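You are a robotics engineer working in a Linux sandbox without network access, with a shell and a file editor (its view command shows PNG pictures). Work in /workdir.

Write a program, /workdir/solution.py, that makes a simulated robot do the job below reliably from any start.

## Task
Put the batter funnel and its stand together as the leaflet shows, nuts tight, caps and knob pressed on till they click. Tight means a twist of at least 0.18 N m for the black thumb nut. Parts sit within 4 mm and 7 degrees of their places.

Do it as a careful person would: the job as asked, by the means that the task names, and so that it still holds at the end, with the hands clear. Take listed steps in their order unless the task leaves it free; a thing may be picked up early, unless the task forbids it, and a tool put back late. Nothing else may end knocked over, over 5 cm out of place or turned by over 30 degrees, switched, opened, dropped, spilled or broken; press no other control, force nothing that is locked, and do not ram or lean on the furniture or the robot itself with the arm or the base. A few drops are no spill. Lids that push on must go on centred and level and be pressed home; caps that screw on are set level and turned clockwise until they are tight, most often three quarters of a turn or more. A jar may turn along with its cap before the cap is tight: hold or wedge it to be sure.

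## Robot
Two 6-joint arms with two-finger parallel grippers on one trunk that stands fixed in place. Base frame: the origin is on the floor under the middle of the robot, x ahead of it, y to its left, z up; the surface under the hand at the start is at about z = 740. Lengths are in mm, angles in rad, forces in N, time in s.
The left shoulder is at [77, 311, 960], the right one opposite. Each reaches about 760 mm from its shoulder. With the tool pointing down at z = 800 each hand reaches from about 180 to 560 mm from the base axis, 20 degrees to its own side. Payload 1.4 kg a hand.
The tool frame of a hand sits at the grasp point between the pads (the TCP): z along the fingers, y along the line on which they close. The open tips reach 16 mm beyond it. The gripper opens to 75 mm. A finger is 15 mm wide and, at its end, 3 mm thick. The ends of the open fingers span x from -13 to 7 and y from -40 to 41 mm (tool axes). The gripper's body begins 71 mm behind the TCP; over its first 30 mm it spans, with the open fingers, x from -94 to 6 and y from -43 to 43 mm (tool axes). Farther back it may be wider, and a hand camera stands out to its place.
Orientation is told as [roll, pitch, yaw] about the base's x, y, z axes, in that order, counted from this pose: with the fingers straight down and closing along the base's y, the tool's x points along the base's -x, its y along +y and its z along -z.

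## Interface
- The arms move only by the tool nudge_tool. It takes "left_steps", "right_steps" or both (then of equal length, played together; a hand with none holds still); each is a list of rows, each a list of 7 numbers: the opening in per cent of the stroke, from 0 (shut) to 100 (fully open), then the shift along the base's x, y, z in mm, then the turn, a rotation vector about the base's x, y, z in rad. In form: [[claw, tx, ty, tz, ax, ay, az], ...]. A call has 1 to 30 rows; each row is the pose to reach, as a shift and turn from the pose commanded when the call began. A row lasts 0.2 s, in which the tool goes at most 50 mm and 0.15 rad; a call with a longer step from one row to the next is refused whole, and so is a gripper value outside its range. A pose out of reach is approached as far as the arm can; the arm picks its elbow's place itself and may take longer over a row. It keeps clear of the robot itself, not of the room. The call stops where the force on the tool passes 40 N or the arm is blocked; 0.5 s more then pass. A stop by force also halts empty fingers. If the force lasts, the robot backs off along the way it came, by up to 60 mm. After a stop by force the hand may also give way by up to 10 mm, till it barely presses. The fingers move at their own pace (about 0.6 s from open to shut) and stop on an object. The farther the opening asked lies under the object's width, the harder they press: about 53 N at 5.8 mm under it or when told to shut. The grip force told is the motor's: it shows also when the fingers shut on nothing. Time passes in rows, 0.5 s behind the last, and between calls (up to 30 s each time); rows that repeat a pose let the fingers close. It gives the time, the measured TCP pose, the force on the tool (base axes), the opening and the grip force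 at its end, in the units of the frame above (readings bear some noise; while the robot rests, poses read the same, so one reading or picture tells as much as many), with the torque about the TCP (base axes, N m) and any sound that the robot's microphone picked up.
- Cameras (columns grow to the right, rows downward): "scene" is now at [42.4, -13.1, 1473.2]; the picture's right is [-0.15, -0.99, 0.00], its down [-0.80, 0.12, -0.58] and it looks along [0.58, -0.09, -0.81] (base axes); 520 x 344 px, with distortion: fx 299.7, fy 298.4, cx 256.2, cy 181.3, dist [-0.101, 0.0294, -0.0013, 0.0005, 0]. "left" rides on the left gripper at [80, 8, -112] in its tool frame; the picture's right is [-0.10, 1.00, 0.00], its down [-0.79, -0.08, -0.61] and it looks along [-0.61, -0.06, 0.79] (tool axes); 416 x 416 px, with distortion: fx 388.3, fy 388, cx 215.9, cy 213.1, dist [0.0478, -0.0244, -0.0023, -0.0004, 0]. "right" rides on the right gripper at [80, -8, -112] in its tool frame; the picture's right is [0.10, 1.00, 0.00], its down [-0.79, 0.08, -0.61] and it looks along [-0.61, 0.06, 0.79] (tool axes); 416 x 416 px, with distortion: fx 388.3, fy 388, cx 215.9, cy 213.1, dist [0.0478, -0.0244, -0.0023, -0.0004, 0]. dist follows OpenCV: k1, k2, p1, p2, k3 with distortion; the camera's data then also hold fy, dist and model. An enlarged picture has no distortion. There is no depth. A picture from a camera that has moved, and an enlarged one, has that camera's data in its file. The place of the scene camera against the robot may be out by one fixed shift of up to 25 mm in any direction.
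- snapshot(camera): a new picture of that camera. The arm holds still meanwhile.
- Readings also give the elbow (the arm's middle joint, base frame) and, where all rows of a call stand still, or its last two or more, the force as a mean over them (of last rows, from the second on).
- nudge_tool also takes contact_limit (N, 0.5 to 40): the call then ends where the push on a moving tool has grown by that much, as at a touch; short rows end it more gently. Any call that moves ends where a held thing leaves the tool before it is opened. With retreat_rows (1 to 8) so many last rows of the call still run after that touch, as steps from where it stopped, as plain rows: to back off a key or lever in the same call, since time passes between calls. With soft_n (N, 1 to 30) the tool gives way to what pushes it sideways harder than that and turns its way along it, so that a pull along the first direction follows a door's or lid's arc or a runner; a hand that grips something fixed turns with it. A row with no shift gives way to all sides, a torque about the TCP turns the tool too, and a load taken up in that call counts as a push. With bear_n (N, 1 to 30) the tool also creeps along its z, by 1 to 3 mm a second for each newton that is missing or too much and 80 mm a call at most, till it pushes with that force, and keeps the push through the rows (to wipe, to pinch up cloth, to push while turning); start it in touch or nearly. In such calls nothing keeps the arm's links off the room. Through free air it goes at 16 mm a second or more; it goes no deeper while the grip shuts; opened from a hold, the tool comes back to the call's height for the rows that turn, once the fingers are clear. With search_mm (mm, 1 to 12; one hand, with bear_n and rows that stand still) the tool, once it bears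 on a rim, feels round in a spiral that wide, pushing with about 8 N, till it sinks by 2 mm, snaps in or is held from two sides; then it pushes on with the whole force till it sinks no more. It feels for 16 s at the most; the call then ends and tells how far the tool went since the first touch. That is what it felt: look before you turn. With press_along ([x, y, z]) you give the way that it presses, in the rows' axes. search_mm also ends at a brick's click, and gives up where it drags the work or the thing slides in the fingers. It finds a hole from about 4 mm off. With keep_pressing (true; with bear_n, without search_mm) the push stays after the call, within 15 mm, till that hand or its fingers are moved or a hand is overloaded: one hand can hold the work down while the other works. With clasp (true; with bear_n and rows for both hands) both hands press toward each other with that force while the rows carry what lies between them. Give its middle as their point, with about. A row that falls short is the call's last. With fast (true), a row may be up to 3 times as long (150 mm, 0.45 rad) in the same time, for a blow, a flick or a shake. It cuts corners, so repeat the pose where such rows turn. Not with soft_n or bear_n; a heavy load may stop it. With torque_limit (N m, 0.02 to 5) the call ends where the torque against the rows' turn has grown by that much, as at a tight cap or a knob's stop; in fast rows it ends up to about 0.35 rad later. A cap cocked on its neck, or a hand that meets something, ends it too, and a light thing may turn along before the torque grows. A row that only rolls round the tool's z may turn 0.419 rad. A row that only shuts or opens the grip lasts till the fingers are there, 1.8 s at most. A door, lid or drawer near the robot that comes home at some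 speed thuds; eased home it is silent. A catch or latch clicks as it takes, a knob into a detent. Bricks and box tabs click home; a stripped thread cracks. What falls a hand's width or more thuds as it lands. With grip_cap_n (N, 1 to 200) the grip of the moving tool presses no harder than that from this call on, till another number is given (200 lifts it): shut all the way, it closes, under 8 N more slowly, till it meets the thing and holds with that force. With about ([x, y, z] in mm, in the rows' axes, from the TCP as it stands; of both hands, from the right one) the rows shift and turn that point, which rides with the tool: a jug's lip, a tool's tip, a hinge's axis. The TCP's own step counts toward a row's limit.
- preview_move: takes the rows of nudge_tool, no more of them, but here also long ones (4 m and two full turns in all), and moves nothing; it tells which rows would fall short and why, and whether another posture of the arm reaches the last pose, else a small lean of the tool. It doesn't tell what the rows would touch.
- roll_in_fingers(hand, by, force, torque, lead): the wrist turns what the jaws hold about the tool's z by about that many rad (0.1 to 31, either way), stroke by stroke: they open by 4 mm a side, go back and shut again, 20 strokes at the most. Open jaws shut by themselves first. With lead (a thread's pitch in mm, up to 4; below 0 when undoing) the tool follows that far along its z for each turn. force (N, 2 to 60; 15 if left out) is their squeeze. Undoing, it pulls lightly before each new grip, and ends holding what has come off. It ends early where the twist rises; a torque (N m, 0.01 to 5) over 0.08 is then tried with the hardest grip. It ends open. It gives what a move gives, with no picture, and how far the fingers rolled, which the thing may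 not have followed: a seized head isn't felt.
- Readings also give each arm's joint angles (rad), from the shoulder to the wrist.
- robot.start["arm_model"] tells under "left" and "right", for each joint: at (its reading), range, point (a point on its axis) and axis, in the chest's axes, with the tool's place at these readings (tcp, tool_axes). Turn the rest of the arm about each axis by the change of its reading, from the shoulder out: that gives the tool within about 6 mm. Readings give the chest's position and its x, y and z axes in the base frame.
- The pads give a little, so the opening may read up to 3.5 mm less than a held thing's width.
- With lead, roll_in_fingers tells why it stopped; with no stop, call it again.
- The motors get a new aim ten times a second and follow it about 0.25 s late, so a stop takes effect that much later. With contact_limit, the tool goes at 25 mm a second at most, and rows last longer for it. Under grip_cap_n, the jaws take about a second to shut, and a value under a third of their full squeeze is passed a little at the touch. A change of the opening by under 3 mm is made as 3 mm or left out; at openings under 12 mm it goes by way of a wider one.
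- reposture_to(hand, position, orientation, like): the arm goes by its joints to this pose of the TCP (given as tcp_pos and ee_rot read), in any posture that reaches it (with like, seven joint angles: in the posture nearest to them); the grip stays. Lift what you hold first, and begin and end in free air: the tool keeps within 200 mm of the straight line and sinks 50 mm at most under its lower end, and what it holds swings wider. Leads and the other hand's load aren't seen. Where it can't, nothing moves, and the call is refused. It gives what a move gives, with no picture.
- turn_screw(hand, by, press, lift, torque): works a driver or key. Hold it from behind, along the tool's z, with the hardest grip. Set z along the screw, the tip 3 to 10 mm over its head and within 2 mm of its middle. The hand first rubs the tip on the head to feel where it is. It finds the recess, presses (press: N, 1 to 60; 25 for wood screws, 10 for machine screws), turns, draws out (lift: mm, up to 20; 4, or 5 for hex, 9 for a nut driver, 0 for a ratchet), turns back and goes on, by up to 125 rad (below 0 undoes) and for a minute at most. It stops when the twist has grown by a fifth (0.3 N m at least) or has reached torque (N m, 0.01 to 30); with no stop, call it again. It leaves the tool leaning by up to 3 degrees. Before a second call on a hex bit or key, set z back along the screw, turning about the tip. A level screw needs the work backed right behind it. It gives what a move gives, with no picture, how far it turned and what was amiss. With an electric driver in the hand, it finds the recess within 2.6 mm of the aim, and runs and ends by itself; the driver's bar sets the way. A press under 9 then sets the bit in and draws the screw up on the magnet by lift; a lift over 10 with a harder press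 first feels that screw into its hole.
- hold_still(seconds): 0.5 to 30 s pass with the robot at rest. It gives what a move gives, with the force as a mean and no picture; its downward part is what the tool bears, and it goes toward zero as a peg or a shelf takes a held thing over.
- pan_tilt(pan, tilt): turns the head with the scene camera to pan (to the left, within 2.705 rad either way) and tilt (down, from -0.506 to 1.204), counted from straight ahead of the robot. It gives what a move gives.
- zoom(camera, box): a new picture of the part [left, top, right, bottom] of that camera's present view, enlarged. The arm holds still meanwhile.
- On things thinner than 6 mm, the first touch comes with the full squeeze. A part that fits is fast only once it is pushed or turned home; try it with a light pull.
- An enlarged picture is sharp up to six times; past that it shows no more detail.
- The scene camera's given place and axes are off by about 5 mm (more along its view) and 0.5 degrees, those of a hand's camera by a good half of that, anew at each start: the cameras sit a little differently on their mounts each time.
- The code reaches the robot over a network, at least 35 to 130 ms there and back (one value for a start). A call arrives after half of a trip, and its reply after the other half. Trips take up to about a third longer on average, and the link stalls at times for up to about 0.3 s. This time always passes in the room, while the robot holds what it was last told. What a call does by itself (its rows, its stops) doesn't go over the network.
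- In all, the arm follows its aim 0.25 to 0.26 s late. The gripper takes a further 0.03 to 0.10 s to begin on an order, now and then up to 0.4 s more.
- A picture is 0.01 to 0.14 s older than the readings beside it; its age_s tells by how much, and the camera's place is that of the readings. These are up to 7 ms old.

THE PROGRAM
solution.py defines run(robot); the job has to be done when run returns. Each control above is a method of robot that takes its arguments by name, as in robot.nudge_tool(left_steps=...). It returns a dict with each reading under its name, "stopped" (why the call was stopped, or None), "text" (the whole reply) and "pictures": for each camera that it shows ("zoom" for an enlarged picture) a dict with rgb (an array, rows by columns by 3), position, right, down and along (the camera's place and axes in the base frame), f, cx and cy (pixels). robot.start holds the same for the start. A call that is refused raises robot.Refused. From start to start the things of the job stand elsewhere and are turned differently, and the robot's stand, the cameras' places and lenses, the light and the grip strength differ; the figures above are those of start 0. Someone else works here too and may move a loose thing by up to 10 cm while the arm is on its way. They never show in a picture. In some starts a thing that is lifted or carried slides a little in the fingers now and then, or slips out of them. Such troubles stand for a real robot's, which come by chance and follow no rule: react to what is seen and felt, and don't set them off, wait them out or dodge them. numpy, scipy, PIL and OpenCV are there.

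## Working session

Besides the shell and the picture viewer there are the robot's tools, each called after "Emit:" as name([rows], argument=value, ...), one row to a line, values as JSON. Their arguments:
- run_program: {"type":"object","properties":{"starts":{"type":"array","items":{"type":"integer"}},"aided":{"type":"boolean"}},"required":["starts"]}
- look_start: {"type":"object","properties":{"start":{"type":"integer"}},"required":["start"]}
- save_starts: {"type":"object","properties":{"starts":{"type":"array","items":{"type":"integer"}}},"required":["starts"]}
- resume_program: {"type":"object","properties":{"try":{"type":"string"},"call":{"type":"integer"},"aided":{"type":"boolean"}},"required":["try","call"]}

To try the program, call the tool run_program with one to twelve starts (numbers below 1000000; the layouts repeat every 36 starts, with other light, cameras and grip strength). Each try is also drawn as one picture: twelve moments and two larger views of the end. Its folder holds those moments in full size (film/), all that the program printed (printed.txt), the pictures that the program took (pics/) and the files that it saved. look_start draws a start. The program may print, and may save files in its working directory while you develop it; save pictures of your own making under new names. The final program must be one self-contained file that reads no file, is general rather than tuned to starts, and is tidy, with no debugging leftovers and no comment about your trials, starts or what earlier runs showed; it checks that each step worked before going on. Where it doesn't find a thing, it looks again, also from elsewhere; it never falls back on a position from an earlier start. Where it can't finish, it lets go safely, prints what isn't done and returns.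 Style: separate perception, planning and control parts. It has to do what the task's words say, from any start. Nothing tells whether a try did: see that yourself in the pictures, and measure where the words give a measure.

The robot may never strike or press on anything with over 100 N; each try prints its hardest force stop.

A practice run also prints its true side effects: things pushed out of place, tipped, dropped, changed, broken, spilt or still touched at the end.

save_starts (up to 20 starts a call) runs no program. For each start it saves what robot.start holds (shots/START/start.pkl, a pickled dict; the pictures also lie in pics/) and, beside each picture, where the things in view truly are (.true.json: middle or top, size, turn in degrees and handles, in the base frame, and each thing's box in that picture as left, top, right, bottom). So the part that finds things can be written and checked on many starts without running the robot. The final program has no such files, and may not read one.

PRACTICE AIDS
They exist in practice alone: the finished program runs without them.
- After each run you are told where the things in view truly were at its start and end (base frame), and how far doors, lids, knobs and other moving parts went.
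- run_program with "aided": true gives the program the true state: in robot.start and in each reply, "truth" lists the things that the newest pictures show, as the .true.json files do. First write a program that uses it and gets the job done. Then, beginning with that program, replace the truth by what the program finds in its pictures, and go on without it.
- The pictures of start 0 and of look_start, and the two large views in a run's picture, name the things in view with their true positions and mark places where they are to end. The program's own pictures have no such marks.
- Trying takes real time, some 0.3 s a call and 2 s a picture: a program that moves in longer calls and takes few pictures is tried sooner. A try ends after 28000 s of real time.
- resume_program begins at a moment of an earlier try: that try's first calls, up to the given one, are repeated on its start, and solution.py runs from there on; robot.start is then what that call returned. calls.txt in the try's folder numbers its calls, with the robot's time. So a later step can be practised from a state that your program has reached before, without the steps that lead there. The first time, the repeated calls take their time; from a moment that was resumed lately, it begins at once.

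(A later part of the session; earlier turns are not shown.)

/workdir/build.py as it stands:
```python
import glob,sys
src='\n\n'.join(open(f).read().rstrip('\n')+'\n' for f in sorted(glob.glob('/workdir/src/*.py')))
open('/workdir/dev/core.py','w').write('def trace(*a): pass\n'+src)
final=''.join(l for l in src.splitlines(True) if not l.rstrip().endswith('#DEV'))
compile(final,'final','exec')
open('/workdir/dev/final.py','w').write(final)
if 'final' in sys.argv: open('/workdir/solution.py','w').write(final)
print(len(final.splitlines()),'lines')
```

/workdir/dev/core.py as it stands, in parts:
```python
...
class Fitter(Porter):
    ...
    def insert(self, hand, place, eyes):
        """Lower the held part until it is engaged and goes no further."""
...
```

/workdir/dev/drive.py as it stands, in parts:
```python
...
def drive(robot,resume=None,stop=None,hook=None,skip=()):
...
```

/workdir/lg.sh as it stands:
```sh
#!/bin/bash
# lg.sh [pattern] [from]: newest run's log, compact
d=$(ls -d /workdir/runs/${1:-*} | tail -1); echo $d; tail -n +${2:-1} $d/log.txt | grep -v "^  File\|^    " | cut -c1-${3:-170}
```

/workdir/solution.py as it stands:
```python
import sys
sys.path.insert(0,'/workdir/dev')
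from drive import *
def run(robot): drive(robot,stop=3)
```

```bash
cd /workdir && cat src/f_finding.py
```

```text
# ======================================================================================
# Perception: finding things by their colour and outline
# ======================================================================================

FIXED = np.zeros((6, 6))
COLOURS = ("steel", "red", "yellow", "blue", "black", "coiled")
SEARCHED = (400.0, 640.0)
LEANS = (0.35, 0.7, 1.1, 1.95, 2.35, 2.75)


def chroma(rgb):
    """Each pixel's logarithmic red and blue against its green."""
    logs = np.log(np.asarray(rgb, np.float32) + 6)
    return logs[..., [0, 2]] - logs[..., 1:2]


def colour_cast(rgb):
    """The chroma of grey in a wide view, most of which is the grey room."""
    tints = chroma(cv2.blur(np.asarray(rgb), (5, 5))).reshape(-1, 2)
    cast = np.zeros(2)
    for within in (0.3, 0.15, 0.1):
        cast = np.median(tints[np.abs(tints - cast).max(1) <= max(within, np.abs(tints - cast).max(1).min())], axis=0)
    return cast


def ripple(picture, scale):
    """The contrast of patches of stripes as fine as a spring's coils."""
    grey = np.log(cv2.GaussianBlur(picture.rgb.astype(np.float32).mean(2), (0, 0), max(0.25 * scale, 0.5)) + 6)
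    small, large = (cv2.getStructuringElement(cv2.MORPH_ELLIPSE, (int(mm * scale) | 1,) * 2) for mm in (3.6, 6))
    contrast = cv2.morphologyEx(grey, cv2.MORPH_CLOSE, small) - cv2.morphologyEx(grey, cv2.MORPH_OPEN, small)
    return cv2.morphologyEx(cv2.GaussianBlur(contrast, (0, 0), 0.7 * scale), cv2.MORPH_OPEN, large)


def colour_map(picture, cast, colour):
    """How much each pixel looks like a part of this colour, from -1 to 1."""
    if colour == "coiled":
        contrast = ripple(picture, picture.scale_at(picture.on_level(picture.size / 2, BOARD_Z)[0]))
        return np.clip((contrast - np.median(contrast) - 0.12) / 0.08, -1, 1)
    rgb = cv2.GaussianBlur(picture.rgb, (0, 0), 0.8)
    red, blue = np.moveaxis(chroma(rgb) - cast, -1, 0)
    shade = np.log(rgb.max(2) + 6.0)
    shade = np.percentile(shade, 80) - shade
    likeness = {"red": (red - 0.48) / 0.15,
                "blue": (blue - red - 0.45) / 0.2,
                "yellow": (-blue - 0.78) / 0.15,
                "brass": (-blue - 0.52) / 0.15,
                "black": np.minimum((shade - 0.5 + 1.5 * np.minimum(blue + 0.1, 0)) / 0.2, (0.35 - np.maximum(red, blue)) / 0.1),
                "steel": (0.25 - np.hypot(red, blue)) / 0.1}[colour]
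    return np.clip(likeness, -1, 1).astype(np.float32)


def find_board(picture):
    """The pose of the board's middle that best explains the wood colour in a picture, or None."""
    cell = 5.0
    x, y = np.meshgrid(np.arange(50, 950, cell), np.arange(-900, 900, cell), indexing="ij")
    u = picture.project(np.stack([x, y, np.full_like(x, BOARD_Z)], -1)).astype(np.float32)
    tint = chroma(cv2.GaussianBlur(picture.rgb, (0, 0), 1.0)) @ np.float32([1, -1])
    wood = cv2.remap(np.float32(tint - np.median(tint) > 0.35), u, None, cv2.INTER_LINEAR)
    cells = np.stack(np.meshgrid(np.arange(-260, 261, cell), np.arange(-500, 501, cell), indexing="ij"), -1)
    best = (0.45, None)
    for yaw in np.radians(np.arange(-12, 13, 2)):
        local = cells @ turning(EZ, yaw)[:2, :2]
        plate = (local > PLATE.low[:2]).all(-1) & (local < PLATE.high[:2]).all(-1)
        template = np.float32((np.abs(local) < BOARD_HALF).all(-1) & ~plate)
        _, score, _, (column, row) = cv2.minMaxLoc(cv2.matchTemplate(wood, template, cv2.TM_CCOEFF_NORMED))
        if score > best[0]:
            best = (score, pose(turning(EZ, yaw), [x[row, column] + 260, y[row, column] + 500, 0]))
    return best[1]


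def peaks(values, apart, least):
    """The highest local peaks of a map, as (value, [row, column])."""
    at = np.argwhere((values == cv2.dilate(values, np.ones((int(apart) | 1,) * 2))) & (values > least))
    return sorted(zip(values[tuple(at.T)], at), key=lambda peak: -peak[0])[:8]


def values_at(maps, layer, u):
    where = np.rint(u).astype(int)
    return maps[layer, np.clip(where[..., 1], 0, maps.shape[1] - 1), np.clip(where[..., 0], 0, maps.shape[2] - 1)]


def depths(body, eye, ends):
    back = inverse(body.T)
    return body.shape.meets(apply(back, eye), apply(back, ends))


def misfit(errors):
    return np.log1p((errors * errors).sum(-1) / 150)


class Canvas:
    """A coarse cut-out of a picture round a point, against which drawings of a part are checked."""

    LIGHTS = unit([(0, 0, 1), (1, 0, 0.8), (-1, 0, 0.8), (0, 1, 0.8), (0, -1, 0.8)])

    def __init__(self, scene, picture, cast, kind, point, radius):
        scale = picture.scale_at(point)
        step = max(min(kind.size / 50, 1.6) * scale, 1.0)
        steps = np.arange(-radius * scale, radius * scale, step)
        self.u = picture.project(point) + np.stack(np.meshgrid(steps, steps), -1).reshape(-1, 2)
        self.side, self.grain = len(steps), step / scale
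        layers = np.dstack([picture.tones, colour_map(picture, cast, kind.colour), colour_map(picture, cast, "brass")])
        layers = cv2.GaussianBlur(layers, (0, 0), 0.5 * step)[tuple(np.clip(np.rint(self.u), 0, picture.size - 1).astype(int).T[::-1])]
        self.colour, self.brass = layers[:, 3], layers[:, 4]
        self.tones = 25 * layers[:, [3, 3, 3]] if kind.colour == "coiled" else layers[:, :3]
        self.eye = picture.T[:3, 3]
        self.ends = self.eye + 2000 * picture.rays(self.u)
        floors = np.array([depths(body, self.eye, self.ends) for body in (scene.table, scene.board, scene.plate)])
        self.depth = np.minimum(floors.min(0), 1)
        self.X = self.eye + self.depth[:, None] * (self.ends - self.eye)
        free = (self.depth < 1) & (self.u > 0).all(1) & (self.u < picture.size - 1).all(1)
        free[free] = unhidden(self.X[free], self.eye, scene.coverings())
        self.free = self.blurred(free, 1.2 / self.grain)[:, 0] > 0.95
        faces = 2 * floors.argmin(0) + (np.abs(self.X[:, 2:] - [TABLE_Z, BOARD_Z, PLATE_Z]).min(1) < 1)
        self.backdrop = np.zeros_like(self.tones)
        for face in np.unique(faces):
            shown = (faces == face) & self.free & (self.colour < 0)
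            self.backdrop[faces == face] = np.median(self.tones[shown if shown.any() else faces == face], axis=0)

    def blurred(self, layers, sigma=0.8):
        return cv2.GaussianBlur(np.float32(layers).reshape(self.side, self.side, -1), (0, 0), sigma).reshape(len(layers), -1)

    def compare(self, kind, T):
        """Draw the part, lit and coloured as suits the picture best.

        Returns how much misfit that removes (for each square mm), and how well the part's colours lie inside
        its silhouette and not outside (from -1 to 1).
        """
        shape, back = kind.shape, inverse(T)
        depth = depths(Solid(shape, at=T), self.eye, self.ends)
        shown = depth < self.depth
        X = apply(back, self.eye + depth[shown, None] * (self.ends[shown] - self.eye))
        normals, insert = shape.normals(X), np.hypot(X[:, :1], X[:, 1:2]) < kind.insert
        lit = np.stack([np.ones(len(X))] + [np.sqrt(np.maximum(normals @ way, 0)) * ~shape.blocks(X + 0.3 * normals, X + 300 * way)
                                            for way in self.LIGHTS @ T[:3, :3]], 1)
        layers = np.zeros((len(shown), 9))
        layers[shown, :8] = np.c_[lit * ~insert, lit[:, :2] * insert]
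        near = ~shown & (np.linalg.norm(self.X - apply(T, shape.middle), axis=1) < kind.size / 2 + 15)
        layers[near, 8] = np.exp(-np.maximum(shape.distance(apply(back, self.X[near])), 0) / 3)
        layers = self.blurred(layers)
        used = self.free & (layers[:, [0, 6, 8]].sum(1) > 0.03)
        A, wanted = layers[used], (self.tones - self.blurred(self.backdrop * ~shown[:, None]))[used]
        before = after = misfit((self.tones - self.blurred(self.backdrop))[used])
        weights = np.ones(len(A))
        for _ in range(3):
            B = A.T * weights
            after = misfit(wanted - A @ np.linalg.solve(B @ A + 0.05 * np.eye(9), B @ wanted))
            weights = np.exp(-after)
        self.last = (layers, used, A @ np.linalg.solve(B @ A + 0.05 * np.eye(9), B @ wanted), shown)  #DEV
        cover = self.blurred(np.isfinite(depth), 2.5 / self.grain)[:, 0]
        inside, beside = self.free & shown & (cover > 0.55), self.free & (cover > 0.02) & (cover < 0.15)
        suits = np.where(layers[:, 6] > 0.5, self.brass, self.colour)[inside].sum() / (inside.sum() + 30)
        return (before - after).sum() * self.grain ** 2, (suits - self.colour[beside].sum() / (beside.sum() + 30)) / 2


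@dataclass
class Guess:
    """A pose that a part may have, how far off it may be, and how likely it is beforehand.

    Once rated, it has a merit against other guesses, and is sure or not.
    """

    T: np.ndarray
    shift: tuple
    turn: tuple
    odds: float = 1.0
    merit: float = 0.0
    sure: bool = False
    search: object = None

    def adopt(self):
        """If the guess is sure, and there is room and a part left for it, believe that the part lies so."""
        search = self.search
        part = self.sure and (search.part if search.part.state == "missing" else search.scene.missing(search.kind))
        if part and search.scene.has_room(part, self.T):
            part.state = "loose" if search.fit(self, part).accept(0.35) else "missing"
        return bool(part) and part.state == "loose"


class Search:
    """A picture in which a part is looked for. What known things cover says nothing for or against it."""

    def __init__(self, scene, eye, picture, part):
        self.scene, self.picture, self.part, self.kind = scene, picture, part, part.kind
        self.eye = picture.T[:3, 3]
        grid = np.stack(np.meshgrid(*[np.arange(1.5, n, 4) for n in picture.size]), -1)
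        X = picture.on_level(grid.reshape(-1, 2), BOARD_Z)
        free = (picture.depth(X) > 0) & (X[:, 0] > TABLE_EDGE) & (np.abs(X[:, :2]) < SEARCHED).all(1)
        free[free] = unhidden(X[free], self.eye, scene.coverings())
        free = cv2.erode(np.float32(free).reshape(grid.shape[:2]), np.ones((3, 3)))
        self.free = cv2.resize(free, None, fx=4, fy=4)[:picture.size[1], :picture.size[0]]
        self.colours = colour_map(picture, eye.cast, self.kind.colour) * self.free

    def patches(self):
        """Points, each with its weight, where the picture shows a patch of the part's colour and size."""
        picture, kind = self.picture, self.kind
        evidence, least = np.maximum(self.colours, 0), 0.05 if kind.large else 0.15
        sigma = min(kind.size / 3.5 * picture.scale_at(picture.on_level(picture.size / 2, BOARD_Z)[0]), 70)
        height = max(kind.half_height(turning(EY, rest.tilt)) for rest in kind.rests)
        return [(weight, picture.on_level(at[::-1], BOARD_Z + height)[0])
                for weight, at in peaks(cv2.GaussianBlur(evidence, (0, 0), sigma), 2 * sigma, least)]

    def outlines(self, rest):
        """Points, each with its weight, where the picture shows edges like those of the part in this rest."""
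        picture, kind = self.picture, self.kind
        middle = picture.on_level(picture.size / 2, BOARD_Z + kind.half_height(turning(EY, rest.tilt)))[0]
        scale = picture.scale_at(middle)
        shrink = int(np.clip(2 ** np.round(np.log2(2.5 * scale)), 1, 8))
        steps = np.arange(-170, 171, 4.0)
        shifts = np.stack(np.meshgrid(steps, steps, [0.0]), -1).reshape(-1, 1, 3)
        maps = picture.edge_maps(shrink)
        maps = (maps - maps.mean(0)) * cv2.resize(self.free, maps.shape[:0:-1])
        maps = np.pad(maps, ((0, 0), (1, 1), (1, 1)))
        worth = 0
        for R in kind.orientations(rest.tilt, 0.16)[::1 if kind.turns == 0 else 3]:
            T = kind.centred(R, middle)
            rows = visible_edges(picture, Solid(kind.shape, at=T), [], kind.size * scale / 12)
            if len(rows) >= 12:
                u = picture.project(apply(T, rows[:, :3]) + shifts)
                edges = values_at(maps, directions(edge_geometry(picture, T, rows)[1]), (u + 0.5) / shrink + 0.5)
                worth = np.maximum(worth, edges.mean(1))
        worth = np.float32(worth + 0 * shifts[:, 0, 0]).reshape(len(steps), -1)
        return [(weight, middle + [*steps[at[::-1]], 0]) for weight, at in peaks(worth, 20, 0.06)]

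    def on_sight_line(self, point, z):
        return self.eye + (point - self.eye) * (z - self.eye[2]) / (point[2] - self.eye[2])

    def outline(self, T):
        """The edge samples of the part in a pose: their pixels and normals, and which of them bound its silhouette."""
        picture, shape = self.picture, self.kind.shape
        spacing = max(self.kind.size * picture.scale_at(apply(T, shape.middle)) / 25, 3)
        rows = visible_edges(picture, Solid(shape, at=T), [], spacing)
        u, normals, _ = edge_geometry(picture, T, rows)
        eye, beside = apply(inverse(T), self.eye), rows[:, :3] + 1.5 * rows[:, 6:9]
        return u, normals, (rows[:, 9] > 0) & ~shape.blocks(2 * beside - eye, eye)

    def slide(self, R, point, reach):
        """The best match of the part's edges, with these axes, near a point's sight line: its worth and middle."""
        point = self.on_sight_line(point, self.scene.floor_at(point) + self.kind.half_height(R))
        (u, normals, bounds), scale = self.outline(self.kind.centred(R, point)), self.picture.scale_at(point)
        if bounds.sum() < 12:
            return -np.inf, point
        shrink = int(np.clip(2 ** np.round(np.log2(scale * np.clip(self.kind.size / 25, 0.9, 3.5))), 1, 8))
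        steps = np.arange(-int(reach * scale / shrink), int(reach * scale / shrink) + 1) * shrink
        shifts = np.stack(np.meshgrid(steps, steps), -1).reshape(-1, 1, 2)
        edges = values_at(self.picture.edge_maps(shrink), directions(normals), (u + shifts + 0.5) / shrink - 0.5)
        inside, outside = (values_at(self.colours[None], 0, (u + side * (1.3 * scale + 1) * normals)[bounds] + shifts)
                           for side in (-1, 1))
        worth = edges.mean(1) + 0.2 * (inside - outside).mean(1) * (self.kind.colour != "steel")
        best = worth.argmax()
        return worth[best], self.picture.on_level(self.picture.project(point) + shifts[best, 0], point[2])[0]

    def level_guesses(self, R, point):
        kind, guesses = self.kind, []
        for floor in (PLATE_Z, BOARD_Z, TABLE_Z):
            middle = self.on_sight_line(point, floor + kind.half_height(R))
            if floor in self.scene.floor_at(middle + 2.5 * np.array([EX, -EX, EY, -EY])):
                askew = kind.large and kind.half_height(R) < 60
                doubts = ((5, 5, 4), (0.05, 0.05, 0.08)) if askew else ((2.5, 2.5, 0.6), (0.015, 0.015, 0.2))
                guesses.append(Guess(kind.centred(R, middle), *doubts, 1.0 if R[2, 2] > 0.9 else 0.96))
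        return guesses

    def leaning_guesses(self, R, point):
        """The pose with these axes that has one side on a step and the other on the floor below, if there is one."""
        skin = (self.kind.shape.skin - self.kind.shape.middle) @ R.T
        middles = np.array([self.on_sight_line(point, z + self.kind.half_height(R)) for z in (TABLE_Z, BOARD_Z)])
        floors = self.scene.floor_at(middles[:, None] + skin)
        gaps = np.where(floors > floors.min(1, keepdims=True), middles[:, None, 2] + skin[:, 2] - floors, np.inf).min(1)
        fits = (np.abs(gaps) < 4.5) & (floors.min(1) == (TABLE_Z, BOARD_Z))
        return [Guess(self.kind.centred(R, middle), (1.5, 1.5, 1.5), (0.14, 0.14, 0.2), 0.93) for middle in middles[fits]]

    def guesses(self, point, reach):
        """The likeliest poses of a part that shows near this point."""
        kind, step = self.kind, np.clip(16 / self.kind.size, 0.1, 0.4)
        around = point + (kind.size / 2 + 18) * np.array([EX, -EX, EY, -EY])
        families = [([rest.tilt], self.level_guesses, 8 if kind.turns else 3) for rest in kind.rests]
        if not kind.large and np.ptp(self.scene.floor_at(around)) > 0:
            families.append((LEANS, self.leaning_guesses, 4))
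        guesses = []
        for tilts, settle, count in families:
            slid = [(*self.slide(R, point, reach), R) for tilt in tilts for R in kind.orientations(tilt, step)]
            slid = sorted((s for s in slid if s[0] > 0.1), key=lambda s: -s[0])
            taken = []
            for _, middle, R in slid[:30]:
                if len(taken) < count and all(self.differ(R, other) for other in taken) and settle(R, middle):
                    taken.append(R)
                    guesses += settle(R, middle)
        return guesses

    def differ(self, A, B):
        return ((A @ self.kind.symmetries[:, :3, :3]) * B).sum((1, 2)).max() < 1 + 2 * np.cos(0.28)

    def fit(self, guess, part):
        part.lay(guess.T, guess.shift, guess.turn)
        return match(self.picture, [part], self.scene.blockers())

    def weakest_side(self, T):
        """The share of edges found on that side of the part's silhouette where it is least."""
        u, normals, bounds = self.outline(T)
        hits = edge_hits(*self.picture.nearest_edges(u, normals, 2.5), self.picture.scale_at(T[:3, 3]))
        angles = np.arange(8) * np.pi / 4
        sides = (normals @ [np.cos(angles), np.sin(angles)] > 0.7).T & bounds & (values_at(self.free[None], 0, u) > 0)
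        return min((hits[side].mean() for side in sides if side.sum() >= 3), default=1.0)

    def rate(self, guess, canvas):
        """Fit the part's edges from a guess on, and tell how well that explains the picture.

        Bare steel mirrors its surroundings, so only its edges count.
        """
        fit, belief, picture, kind = self.fit(guess, self.part), self.part.belief, self.picture, self.kind
        saved = belief.save()
        belief.restore(saved, fit.change)
        T = picture.T @ inverse(picture.camera.T) @ self.part.T
        belief.restore(saved)
        self.part.state, guess.search = "missing", self
        if fit.length > 1.2 * kind.size and self.scene.has_room(self.part, T):
            if kind.colour == "steel":
                guess.merit = fit.score * guess.odds
                guess.sure = fit.score > 0.8 or fit.score > 0.5 and self.weakest_side(T) > 0.25
                guess.notes = (fit.score, self.weakest_side(T), 0)  #DEV
            else:
                gain, colour = canvas.compare(kind, T)
                guess.merit = gain * guess.odds * (1 + 0.2 * fit.score) * (1 + 0.3 * colour)
                guess.sure = fit.score > 0.4 and colour > 0.45
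                guess.notes = (fit.score, colour, gain / kind.size ** 2)  #DEV
            guess.fitted = T  #DEV
        return guess
```

```bash
cd /workdir && python3 build.py && ls runs | tail -5 && ls runs/021_start15/ck runs/021_start11/ck && cat dev/tools.py | head -60
```

```text
2603 lines
020_start5
020_start6
020_start8
021_start11
021_start15
runs/021_start11/ck:
0072_0.pkl
0114_1.pkl
0230_2.pkl
0305_end.pkl

runs/021_start15/ck:
0084_0.pkl
from core import *
import pickle, time, os
np.set_printoptions(precision=1,suppress=True,linewidth=200)
def overlay(pic,bodies,others=(),scale=1,px=5):
    im=cv2.resize(np.ascontiguousarray(pic.rgb),None,fx=scale,fy=scale,interpolation=cv2.INTER_CUBIC)
    for b in bodies:
        E=visible_edges(pic,b,list(bodies)+list(others),px/scale)
        for (x,y),f in zip((pic.project(apply(b.T,E[:,:3]))+.5)*scale-.5,E[:,9]):
            cv2.circle(im,(int(x*16),int(y*16)),11,(0,255,0) if f else (0,200,255),-1,cv2.LINE_AA,4)
    return im
def save_img(f,im): cv2.imwrite(f,np.ascontiguousarray(im[:,:,::-1]))
def tile(ims,cols,f='/workdir/pics/a.png',scale=1):
    h=max(i.shape[0] for i in ims);w=max(i.shape[1] for i in ims)
    M=np.zeros((h*((len(ims)+cols-1)//cols),w*cols,3),np.uint8)
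    for k,i in enumerate(ims): M[k//cols*h:k//cols*h+i.shape[0],k%cols*w:k%cols*w+i.shape[1]]=i
    if scale!=1: M=cv2.resize(M,None,fx=scale,fy=scale,interpolation=cv2.INTER_AREA if scale<1 else cv2.INTER_CUBIC)
    save_img(f,M)
class Fixed:
    def __init__(s,T,shape=None): s.T=T; s.shape=shape
def freeze(pic):
    return dict(rgb=pic.rgb,f=pic.f[0],fy=pic.f[1],cx=pic.centre[0],cy=pic.centre[1],dist=pic.dist,T=pic.camera.T)
def thaw(d): return Picture(d,Fixed(d['T'].copy()))
def bright(im):
    return np.clip((im/np.percentile(im,99))**0.65*245,0,255).astype(np.uint8)
```

```bash
cd /workdir && cat > solution.py <<'E'
import sys; sys.path.insert(0,'/workdir/dev')
from drive import *
def run(robot): drive(robot,resume='021_start11/ck/0305_end.pkl')
E
tail -3 runs/021_start11/calls.txt; sed -n 303,308p runs/021_start11/calls.txt | cut -c1-150
```

```text
309 267.5 s nudge_tool
310 268.3 s nudge_tool
311 272.0 s nudge_tool
303 260.1 s nudge_tool
304 260.1 s zoom
305 260.4 s zoom
306 261.4 s nudge_tool
307 262.2 s nudge_tool
308 266.8 s nudge_tool
```

Emit:
resume_program(try="021_start11", call=305)

```text
start 11: the program ran to its end; ended at 558 s after 342 calls; force stops 0; side effects: dropper cap is still touched; picture: runs/022_start11/film.png
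truly, at the start (base frame, mm): stand leg middle [610.0, 297.0, 828.0], turned -90.0 degrees; stand leg middle [610.0, 239.0, 828.0], turned -90.0 degrees; drip cup middle [507.0, 147.0, 763.0], turned -10.0 degrees; narrow nozzle middle [491.0, -222.0, 763.0], turned -136.0 degrees; wide nozzle middle [337.0, -171.0, 763.0], turned -114.0 degrees; carrier ring middle [463.0, 280.0, 785.0], turned -90.0 degrees; steel batter funnel middle [595.0, -381.0, 815.0], turned -134.0 degrees; valve rod middle [600.0, -185.0, 832.0], turned -90.0 degrees; valve spring middle [356.0, -229.0, 765.0], turned -94.0 degrees; valve bridge middle [440.0, -340.0, 765.0], turned -90.0 degrees; leg cap middle [298.0, -9.0, 747.0], turned -8.0 degrees; leg cap middle [444.0, 129.0, 759.0], turned -5.0 degrees; leg cap middle [607.0, 149.0, 759.0], turned 76.0 degrees; black thumb nut middle [370.0, -300.0, 759.0], turned -90.0 degrees; black thumb nut middle [335.0, -436.0, 759.0], turned -42.0 degrees; valve knob middle [401.0, -177.0, 763.0], turned 118.0 degrees
truly, at the end (base frame, mm): stand leg middle [432.0, -84.0, 842.0], turned -134.0 degrees; stand leg middle [623.0, -176.0, 793.0], turned -95.0 degrees; stand leg middle [431.0, 24.0, 842.0], turned -121.0 degrees; drip cup middle [485.0, -31.0, 777.0], turned -58.0 degrees; narrow nozzle middle [387.0, -6.0, 777.0], turned -93.0 degrees; wide nozzle middle [387.0, -54.0, 777.0], turned -128.0 degrees; carrier ring middle [508.0, -197.0, 815.0], turned -81.0 degrees; steel batter funnel middle [595.0, -381.0, 815.0], turned -134.0 degrees; valve rod middle [602.0, -194.0, 832.0], turned -84.0 degrees; valve spring middle [356.0, -229.0, 765.0], turned -94.0 degrees; valve bridge middle [440.0, -340.0, 765.0], turned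 -90.0 degrees; leg cap middle [298.0, -9.0, 747.0], turned -8.0 degrees; leg cap middle [556.0, -34.0, 946.0], turned 3.0 degrees; leg cap middle [607.0, 149.0, 759.0], turned 76.0 degrees; black thumb nut middle [370.0, -300.0, 759.0], turned -90.0 degrees; valve knob middle [401.0, -177.0, 763.0], turned 118.0 degrees
cap on the far leg: stopped in row 6 (right hand): the arm was blocked; the commanded pose is now the measured one
cap on the far leg: stopped in row 1 (right hand): the arm was blocked (hand on something outside); the commanded pose is now the measured one
cap on the far leg: stopped in row 8 (right hand): the arm was blocked; the commanded pose is now the measured one
cap on the far leg: this grip doesn't reach its place
cap on the far leg: stopped in row 5 (right hand): the arm was blocked; the commanded pose is now the measured one
cap on the far leg: this grip doesn't reach its place
cap on the far leg: it can't be made out in the fingers
cap on the far leg: it can't be made out in the fingers
failed
```

```bash
cd /workdir && ./lg.sh | grep -v "steer" | head -150
```

```text
/workdir/runs/022_start11
[305 260s] CHECKPOINT 3 real 218 cpu 1
[305 260s] ===== far leg
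[306 260s] look 146 head 0.85 s1.1 PLATE:0.84/441/0.2 BOARD:1.00/36/0.0
[307 260s] look 147 head 0.00 s0.0 leg:0.00/64/0.0
[308 260s] look 148 head 0.11 s1.7 leg:0.11/107/1.6
[309 260s] look 149 head 0.01 s0.1 leg:0.01/144/0.0
[310 260s] look 150 head 0.30 s0.4 carrier ring:0.30/217/0.3
[311 260s] look 151 head 0.57 s0.6 funnel:0.57/395/0.3
[312 260s] look 152 head 0.98 s0.1 valve rod:0.98/204/0.1
[313 260s] look 153 head 0.73 s0.1 bridge:0.73/60/0.0
[316 270s] look 154 head 0.89 s0.7 PLATE:0.86/554/0.1 BOARD:1.00/136/0.0
[317 270s] look 155 head 0.96 s0.0 leg:0.96/175/0.0
[318 270s] look 156 head 0.98 s0.0 leg:0.98/174/0.0
[319 270s] look 157 head 1.00 s0.1 cap:1.00/45/0.1
[320 270s] look 158 head 1.00 s0.2 cap:1.00/49/0.0
[321 270s] look 159 head 0.68 s0.3 cap:0.68/110/0.0
[322 270s] look 160 head 0.68 s0.8 funnel:0.68/420/0.8
[323 270s] look 161 head 0.97 s0.1 valve rod:0.97/204/0.1
[324 270s] look 162 head 0.59 s0.1 spring:0.59/91/0.1
[325 270s] look 163 head 0.90 s0.1 bridge:0.90/430/0.1
[326 270s] look 164 head 0.61 s0.2 thumb nut:0.61/142/0.0
[327 270s] look 165 head 0.67 s0.1 thumb nut:0.67/126/0.0
[328 270s] look 166 head 0.86 s0.2 knob:0.86/72/0.0
[329 270s] ident 167 head leg OK [126.5 385.7 827. ] [leg 0 e0.95 c1.00 g0.00 m0.9486]
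[330 270s] ident 168 head carrier ring OK [-20.9 310.  784.7] [ing 0 e0.72 c0.89 g0.49 m2.163e+04]
[330 270s] plan leg left 6.1 40.0 True
[332 277s] ident 169 l leg OK [126.1 326.5 827.1] [leg 0 e0.90 c1.00 g0.00 m0.9336]
[336 281s] look 170 l 0.95 s3.2 leg:0.95/174/1.9
[345 288s] grip 11.1 27.2
[347 290s] look 171 l 0.94 s0.3 leg:0.94/136/0.5
[350 299s] look 172 l 0.98 s0.3 leg:0.98/174/0.6 PLATE:0.00/0/0.0
[351 299s] look 173 r 0.83 s1.9 leg:0.83/154/1.9 PLATE:0.83/298/1.1
[356 302s] look 174 l 0.95 s0.7 leg:0.95/178/0.2 PLATE:0.00/0/0.1
[357 302s] look 175 r 0.84 s1.1 leg:0.92/171/0.4 PLATE:0.79/317/0.2
[363 308s] entered [ 0.9  1.7 12.4  0. ]
[365 309s] look 176 l 0.99 s1.9 leg:0.99/162/0.5 PLATE:1.00/50/1.1
[366 309s] look 177 r 0.87 s1.6 leg:0.94/120/0.3 PLATE:0.85/322/0.1
[366 309s] down [-0.2 -0.6 -0.   0. ] [1.4, -0.7, 4.2]
[370 313s] look 178 l 0.99 s1.5 leg:0.99/244/2.0 PLATE:0.00/0/0.2
[371 313s] look 179 r 0.91 s1.2 leg:0.99/125/0.7 PLATE:0.88/318/0.1
[371 313s] verify far leg [-0.1  0.9  2.   0. ]
[371 313s] CHECKPOINT 4 real 293 cpu 7
[371 313s] ===== left leg
[372 313s] look 180 head 0.89 s0.9 PLATE:0.87/534/0.2 BOARD:0.96/121/0.1
[373 313s] look 181 head 0.00 s0.0 leg:0.00/0/0.0
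[374 313s] look 182 head 0.37 s1.1 leg:0.37/18/1.0
[375 313s] look 183 head 0.62 s1.1 carrier ring:0.62/462/0.5
[376 313s] look 184 head 0.79 s0.6 funnel:0.79/91/0.6
[377 313s] look 185 head 0.00 s0.0 valve rod:0.00/0/0.0
[378 313s] look 186 head 0.90 s0.0 bridge:0.90/431/0.0
[378 313s] plan leg left 6.1 30.0 True
[380 318s] ident 187 l leg OK [126.1 272.6 827.5] [leg 0 e0.92 c1.00 g0.00 m0.958]
[383 320s] look 188 l 0.93 s1.5 leg:0.93/207/0.9
[385 323s] grip 10.8 27.0
[387 324s] look 189 l 0.91 s0.6 leg:0.91/147/1.0
[390 329s] look 190 l 0.88 s1.3 leg:0.95/192/0.5 PLATE:0.84/324/0.5
[391 329s] look 191 r 0.93 s2.6 leg:0.94/157/1.7 PLATE:0.92/278/1.2
[394 331s] look 192 l 0.85 s3.0 leg:0.97/198/0.1 PLATE:0.78/339/0.9
[395 331s] look 193 r 0.92 s1.0 leg:0.94/172/0.3 PLATE:0.90/282/0.1
[401 337s] entered [ 0.9 -1.6 19.8  0. ]
[403 338s] look 194 l 0.78 s2.2 leg:0.93/176/0.2 PLATE:0.72/428/0.5
[404 338s] look 195 r 0.91 s2.1 leg:0.95/125/0.9 PLATE:0.89/287/0.1
[404 338s] down [ 0.1 -0.4  2.8  0. ] [0.5, -0.3, 0.8]
[406 339s] look 196 l 0.76 s2.6 leg:0.92/178/0.2 PLATE:0.70/430/0.5
[407 339s] look 197 r 0.90 s1.8 leg:0.97/120/0.2 PLATE:0.87/298/0.1
[407 339s] down [-0.1 -0.6  0.4  0. ] [1.1, -1.4, 3.3]
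[411 343s] look 198 l 0.84 s3.5 leg:0.95/258/3.6 PLATE:0.75/338/1.2
[412 343s] look 199 r 0.89 s1.7 leg:0.97/120/0.8 PLATE:0.86/296/0.1
[412 343s] verify left leg [-0.4 -0.1 -0.3  0. ]
[412 343s] CHECKPOINT 5 real 339 cpu 9
[412 343s] ===== right leg
[413 343s] look 200 head 0.90 s0.5 PLATE:0.89/473/0.1 BOARD:1.00/28/0.0
[414 343s] look 201 head 0.00 s0.0 leg:0.00/0/0.0
[415 343s] look 202 head 0.73 s0.8 carrier ring:0.73/552/0.3
[416 343s] look 203 head 0.72 s0.4 funnel:0.72/12/0.4
[417 343s] look 204 head 0.95 s0.2 valve rod:0.95/125/0.0
[418 343s] look 205 head 0.89 s0.0 bridge:0.89/430/0.0
[418 343s] plan leg left 6.1 30.0 True
[420 349s] ident 206 l leg OK [124.9 388.4 827. ] [leg 0 e0.98 c1.00 g0.00 m1.019]
[426 354s] look 207 l 0.94 s7.6 leg:0.94/182/3.4
[432 359s] grip 11.1 27.7
[434 360s] look 208 l 0.95 s0.7 leg:0.95/146/0.9
[438 375s] look 209 l 0.97 s1.2 leg:0.96/184/0.1 PLATE:1.00/72/0.7
[439 375s] look 210 r 0.85 s2.4 leg:0.92/159/2.5 PLATE:0.82/363/1.6
[443 377s] look 211 l 0.98 s0.8 leg:0.97/191/0.2 PLATE:1.00/74/0.1
[444 377s] look 212 r 0.85 s0.8 leg:0.92/169/0.3 PLATE:0.82/385/0.1
[450 383s] entered [-1.2  0.4 13.9  0. ]
[452 384s] look 213 l 0.97 s3.1 leg:0.97/211/0.3 PLATE:0.97/137/1.2
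[453 384s] look 214 r 0.82 s2.0 leg:0.96/121/1.3 PLATE:0.78/451/0.1
[453 384s] down [-0.1  0.2  0.1  0. ] [1.6, -2.0, 3.8]
[457 388s] look 215 l 0.97 s2.7 leg:0.97/274/1.8 PLATE:1.00/65/1.0
[458 388s] look 216 r 0.81 s0.9 leg:0.98/123/0.6 PLATE:0.76/410/0.2
[458 388s] verify right leg [-0.1  0.1  1.1  0. ]
[458 388s] CHECKPOINT 6 real 395 cpu 12
[458 388s] ===== carrier ring
[459 388s] look 217 head 0.88 s1.1 PLATE:0.87/468/0.2 BOARD:1.00/25/0.0
[460 388s] look 218 head 0.78 s0.6 carrier ring:0.78/213/0.2
[461 388s] look 219 head 0.61 s0.7 funnel:0.61/340/0.4
[462 388s] look 220 head 0.98 s0.1 valve rod:0.98/101/0.0
[463 388s] look 221 head 0.75 s0.1 bridge:0.75/93/0.0
[463 388s] plan carrier ring left 7.1 21.0 True
[465 394s] ident 222 l carrier ring OK [-20.5 312.3 786.6] [ing 1 e0.67 c0.84 g0.12 m5283]
[467 396s] jolt 0.56 0.68
[467 396s] look 223 l 0.68 s0.7 carrier ring:0.68/489/2.4
[472 400s] grip 11.9 54.7
[474 401s] look 224 l 0.76 s0.8 carrier ring:0.76/486/2.1
[477 408s] look 225 l 0.75 s1.5 carrier ring:0.72/483/0.4 PLATE:0.89/84/0.9 leg:0.00/0/0.9 leg:0.00/0/0.8 leg:1.00/14/0.9
[478 408s] look 226 r 0.72 s2.5 carrier ring:0.64/612/1.3 PLATE:0.85/175/1.3 leg:0.90/69/1.4 leg:0.80/40/1.2 leg:0.87/85/1.0
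[482 411s] look 227 l 0.70 s6.2 carrier ring:0.69/482/0.1 PLATE:0.76/82/1.7 leg:0.00/0/1.5 leg:0.00/0/1.4 leg:0.62/13/1.9
[483 411s] look 228 r 0.72 s6.9 carrier ring:0.62/622/2.1 PLATE:0.87/166/0.4 leg:0.97/69/0.7 leg:0.81/42/0.4 leg:0.90/83/0.7
[488 416s] entered [-0.9  3.3  7.4  0. ]
[490 417s] look 229 l 0.77 s4.5 carrier ring:0.71/466/0.6 PLATE:0.97/99/1.6 leg:0.00/0/1.5 leg:0.93/30/2.2 leg:0.00/7/1.4
[491 417s] look 230 r 0.71 s3.7 carrier ring:0.63/558/1.0 PLATE:0.80/182/0.3 leg:0.91/76/0.7 leg:0.72/25/0.4 leg:0.87/87/0.7
[491 417s] down [1.  1.4 0.8 0. ] [-1.4, 0.5, 1.3]
[495 421s] look 231 l 0.72 s3.0 carrier ring:0.64/455/1.8 PLATE:0.97/96/0.7 leg:0.00/0/0.8 leg:0.00/9/0.3 leg:0.89/47/0.6
[496 421s] look 232 r 0.65 s6.7 carrier ring:0.56/789/1.8 PLATE:0.77/177/0.2 leg:0.93/78/1.2 leg:0.88/49/0.4 leg:0.91/86/0.7
[496 421s] verify carrier ring [0.5 0.9 0.5 0. ]
[496 421s] CHECKPOINT 7 real 447 cpu 16
[496 421s] ===== cap on the far leg
[497 421s] look 233 head 0.93 s1.3 PLATE:0.92/449/0.4 BOARD:1.00/72/0.0
[498 421s] look 234 head 1.00 s0.1 cap:1.00/45/0.1
[499 421s] look 235 head 1.00 s0.2 cap:1.00/49/0.0
[500 421s] look 236 head 0.68 s0.2 cap:0.68/110/0.1
[501 421s] look 237 head 0.71 s0.7 funnel:0.71/259/0.6
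[502 421s] look 238 head 0.97 s0.1 valve rod:0.97/202/0.1
[503 421s] look 239 head 0.89 s0.1 bridge:0.89/431/0.0
[503 421s] plan cap right 8.7 41.0 True
[506 433s] ident 240 r cap OK [-38.4 158.9 760.2] [cap 0 e0.95 c0.98 g4.54 m2353] [cap 89 e0.52 c0.98 g4.39 m1950]
[508 435s] look 241 r 0.97 s1.2 cap:0.97/197/0.9
[512 439s] grip 16.5 54.8
[514 440s] look 242 r 0.89 s1.0 cap:0.89/100/1.7
[517 449s] look 243 r 0.59 s4.0 cap:1.00/64/1.3 leg:0.75/61/1.9 carrier ring:0.53/578/4.4
[518 449s] jolt 0.58 1.0
[518 449s] look 244 l 0.61 s4.9 cap:1.00/52/6.9 leg:0.66/58/3.8 carrier ring:0.57/538/4.5
[523 453s] look 245 r 0.62 s4.0 cap:0.76/67/0.6 leg:0.95/64/1.1 carrier ring:0.56/604/2.2
[524 453s] look 246 l 0.53 s2.1 cap:0.88/57/0.4 leg:0.53/61/0.2 carrier ring:0.49/581/0.5
[529 458s] entered [2.1 2.1 6.9 0. ]
[534 461s] look 247 r 0.66 s3.1 cap:0.74/65/0.4 leg:0.79/59/0.8 carrier ring:0.64/586/0.6
[535 461s] look 248 l 0.56 s2.7 cap:0.84/55/0.9 leg:0.65/58/0.4 carrier ring:0.53/560/0.2
[538 464s] entered [1.6 2.5 4.1 0. ]
[540 465s] jolt 0.68 1.0
[540 465s] look 249 r 0.85 s2.8 cap:1.00/67/3.9 leg:1.00/34/0.4 carrier ring:0.82/608/1.3
[541 465s] jolt 0.52 0.74
[541 465s] look 250 l 0.58 s3.7 cap:0.74/72/3.9 leg:0.69/21/0.6 carrier ring:0.55/552/1.6
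[541 465s] down [ 2.9  0.8 -0.9  0. ] [5.2, 3.2, 1.2]
[542 467s] press 12  [-0.4, 0.8, 10.5]
[543 467s] STOPPED stopped in row 6 (right hand): the arm was blocked; the commanded pose is now the measured one
[543 469s] TROUBLE cap on the far leg stopped in row 6 (right hand): the arm was blocked; the commanded pose is now the measured one
[549 475s] look 251 r 0.42 s5.5 cap:0.92/63/1.4 leg:0.59/69/0.9 carrier ring:0.34/527/8.4
```

View /workdir/runs/022_start11/film.png

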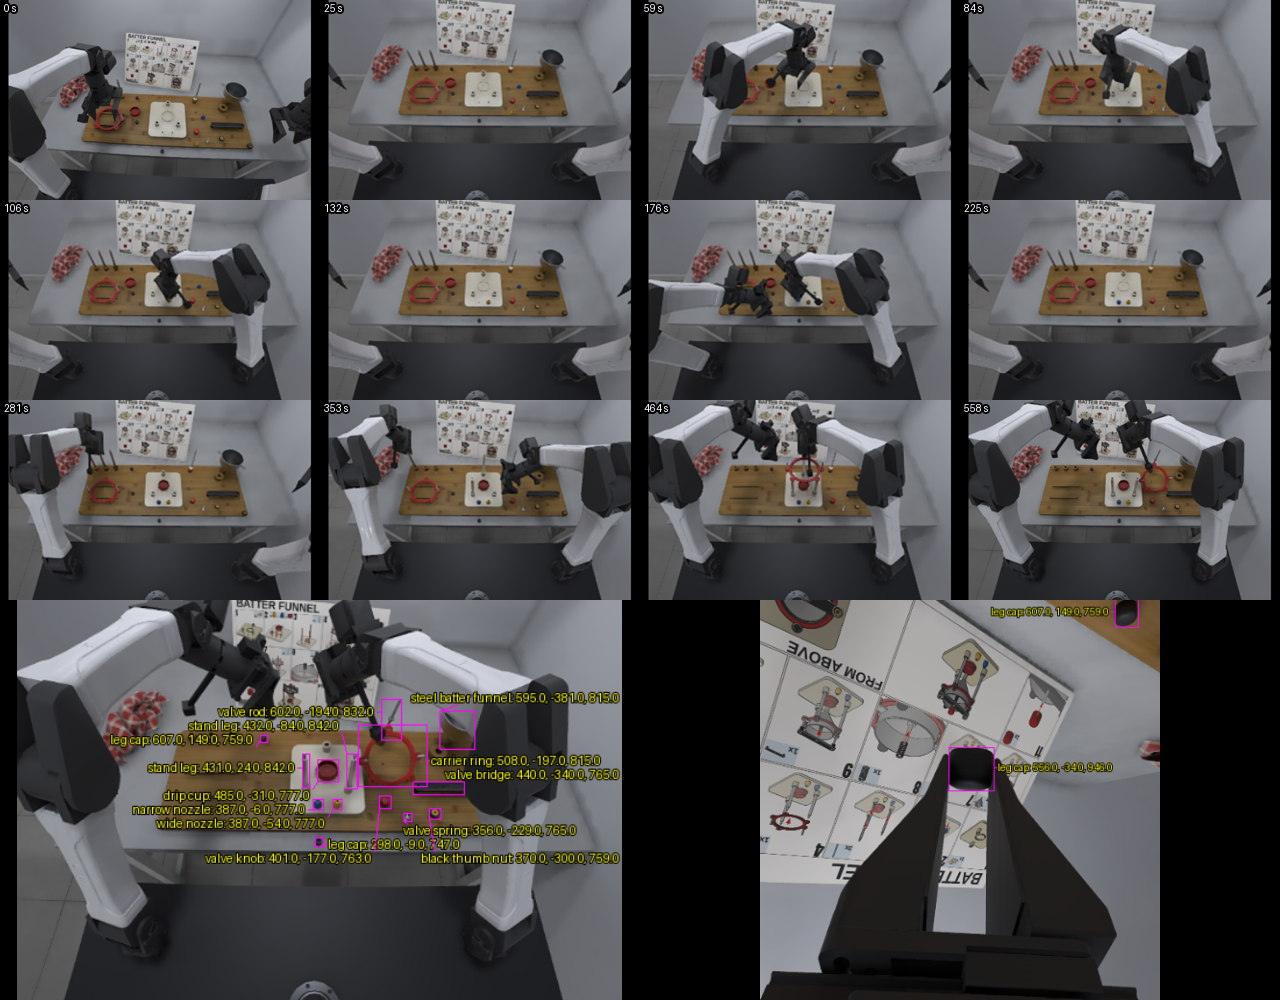

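```bash
cd /workdir && ./lg.sh | grep -v "steer" | sed -n 150,215p; cat lk.py; python3 lk.py 022_start11 227 228 231 232 243 244 247 248 249 250 251 252
```

```text
[549 475s] look 251 r 0.42 s5.5 cap:0.92/63/1.4 leg:0.59/69/0.9 carrier ring:0.34/527/8.4
[550 475s] look 252 l 0.26 s2.0 cap:0.78/60/1.8 leg:0.37/53/0.3 carrier ring:0.20/593/0.5
[555 478s] look 253 r 0.49 s3.4 cap:0.99/63/0.3 leg:0.52/62/0.9 carrier ring:0.42/512/1.7
[556 478s] look 254 l 0.25 s2.4 cap:0.74/62/2.2 leg:0.57/52/0.8 carrier ring:0.16/552/1.1
[562 484s] entered [ 5.8  3.  19.   0. ]
[567 488s] look 255 r 0.40 s2.8 cap:0.95/63/0.3 leg:0.56/62/0.7 carrier ring:0.31/512/1.3
[568 488s] jolt 0.49 0.85
[568 488s] look 256 l 0.38 s4.5 cap:0.85/50/4.9 leg:0.46/42/0.9 carrier ring:0.33/542/3.9
[574 494s] entered [ 5.1  4.6 15.3  0. ]
[576 495s] look 257 r 0.32 s1.7 cap:0.92/72/3.8 leg:0.52/70/0.5 carrier ring:0.22/549/0.4
[577 495s] look 258 l 0.26 s2.4 cap:0.81/48/6.9 leg:0.41/55/0.7 carrier ring:0.20/581/0.8
[583 500s] entered [ 1.   2.4 15.6  0. ]
[587 503s] STOPPED stopped in row 1 (right hand): the arm was blocked (hand on something outside); the commanded pose is now the measured one
[587 504s] TROUBLE cap on the far leg stopped in row 1 (right hand): the arm was blocked (hand on something outside); the commanded pose is now the measured one
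[591 510s] jolt 0.69 0.8
[591 510s] look 259 r 0.80 s1.4 cap:0.80/89/3.3
[592 510s] STOPPED stopped in row 8 (right hand): the arm was blocked; the commanded pose is now the measured one
[592 512s] TROUBLE cap on the far leg stopped in row 8 (right hand): the arm was blocked; the commanded pose is now the measured one
[594 514s] TROUBLE cap on the far leg this grip doesn't reach its place
[598 519s] look 260 r 0.94 s1.3 cap:0.94/85/1.7
[599 519s] STOPPED stopped in row 5 (right hand): the arm was blocked; the commanded pose is now the measured one
[599 520s] TROUBLE cap on the far leg stopped in row 5 (right hand): the arm was blocked; the commanded pose is now the measured one
[601 522s] TROUBLE cap on the far leg this grip doesn't reach its place
[605 526s] look 261 r 0.84 s2.0 cap:0.84/86/1.6
[613 533s] look 262 head 0.91 s0.3 PLATE:0.90/484/0.0 BOARD:1.00/92/0.0
[614 533s] look 263 head 1.00 s0.1 cap:1.00/45/0.1
[615 533s] look 264 head 0.94 s1.1 cap:0.94/47/3.4
[616 533s] look 265 head 0.71 s0.1 cap:0.71/110/0.1
[617 533s] look 266 head 0.72 s0.2 funnel:0.72/89/0.2
[618 533s] look 267 head 0.25 s3.2 valve rod:0.25/95/3.2
[619 533s] look 268 head 0.90 s0.1 bridge:0.90/431/0.1
[619 533s] plan cap right 8.6 40.0 True
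[621 536s] ident 269 r cap OK [   4.5 -181.7  759.2] [cap 1 e0.73 c0.87 g4.19 m2040] [cap 89 e0.47 c0.90 g4.15 m1791]
[628 542s] look 270 r 0.73 s3.1 cap:0.73/165/1.9
[634 548s] grip 16.5 54.9
[636 549s] look 271 r 0.77 s1.1 cap:0.77/102/2.1
[639 553s] look 272 r 0.38 s1.6 cap:1.00/65/1.5 leg:0.22/66/0.7 carrier ring:0.32/524/1.8
[640 553s] look 273 l 0.28 s2.5 cap:0.82/64/2.3 leg:0.43/51/0.7 carrier ring:0.21/579/1.6
[640 553s] TROUBLE cap on the far leg it can't be made out in the fingers
[646 558s] look 274 r 0.36 s2.6 cap:1.00/58/2.0 leg:0.55/42/1.8 carrier ring:0.26/463/4.9
[647 558s] look 275 l 0.29 s2.1 cap:0.89/58/1.4 leg:0.25/37/2.3 carrier ring:0.23/536/0.9
[647 558s] TROUBLE cap on the far leg it can't be made out in the fingers
[647 558s] Traceback (most recent call last):
core.Trouble: the cap on the far leg can't be fitted

import sys,glob,cv2,numpy as np
d=sys.argv[1] if sys.argv[1][0]=='/' else sorted(glob.glob('/workdir/runs/'+sys.argv[1]))[-1]; ids=[]
for a in sys.argv[2].split(','):
    ids+=list(range(int(a.split('-')[0]),int(a.split('-')[-1])+1))
size=int(sys.argv[3]) if len(sys.argv)>3 else 300; cols=min(len(ids),1500//size)
M=np.zeros((size*((len(ids)+cols-1)//cols),size*cols,3),np.uint8)
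    im=cv2.imread(f'{d}/looks/{i:03d}.jpg')
    if im is None: continue
    im=cv2.resize(im,(size,size*im.shape[0]//im.shape[1]),interpolation=cv2.INTER_AREA); M[k//cols*size:k//cols*size+im.shape[0],k%cols*size:k%cols*size+size]=im
cv2.imwrite('/workdir/pics/a.png',M)
```

View /workdir/pics/a.png

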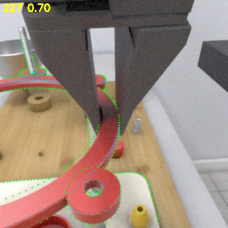

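```bash
cd /workdir && python3 lk.py 022_start11 227,228,231,232,243,244,247,248,249,250,251,252 375
```

```text
(no output)
```

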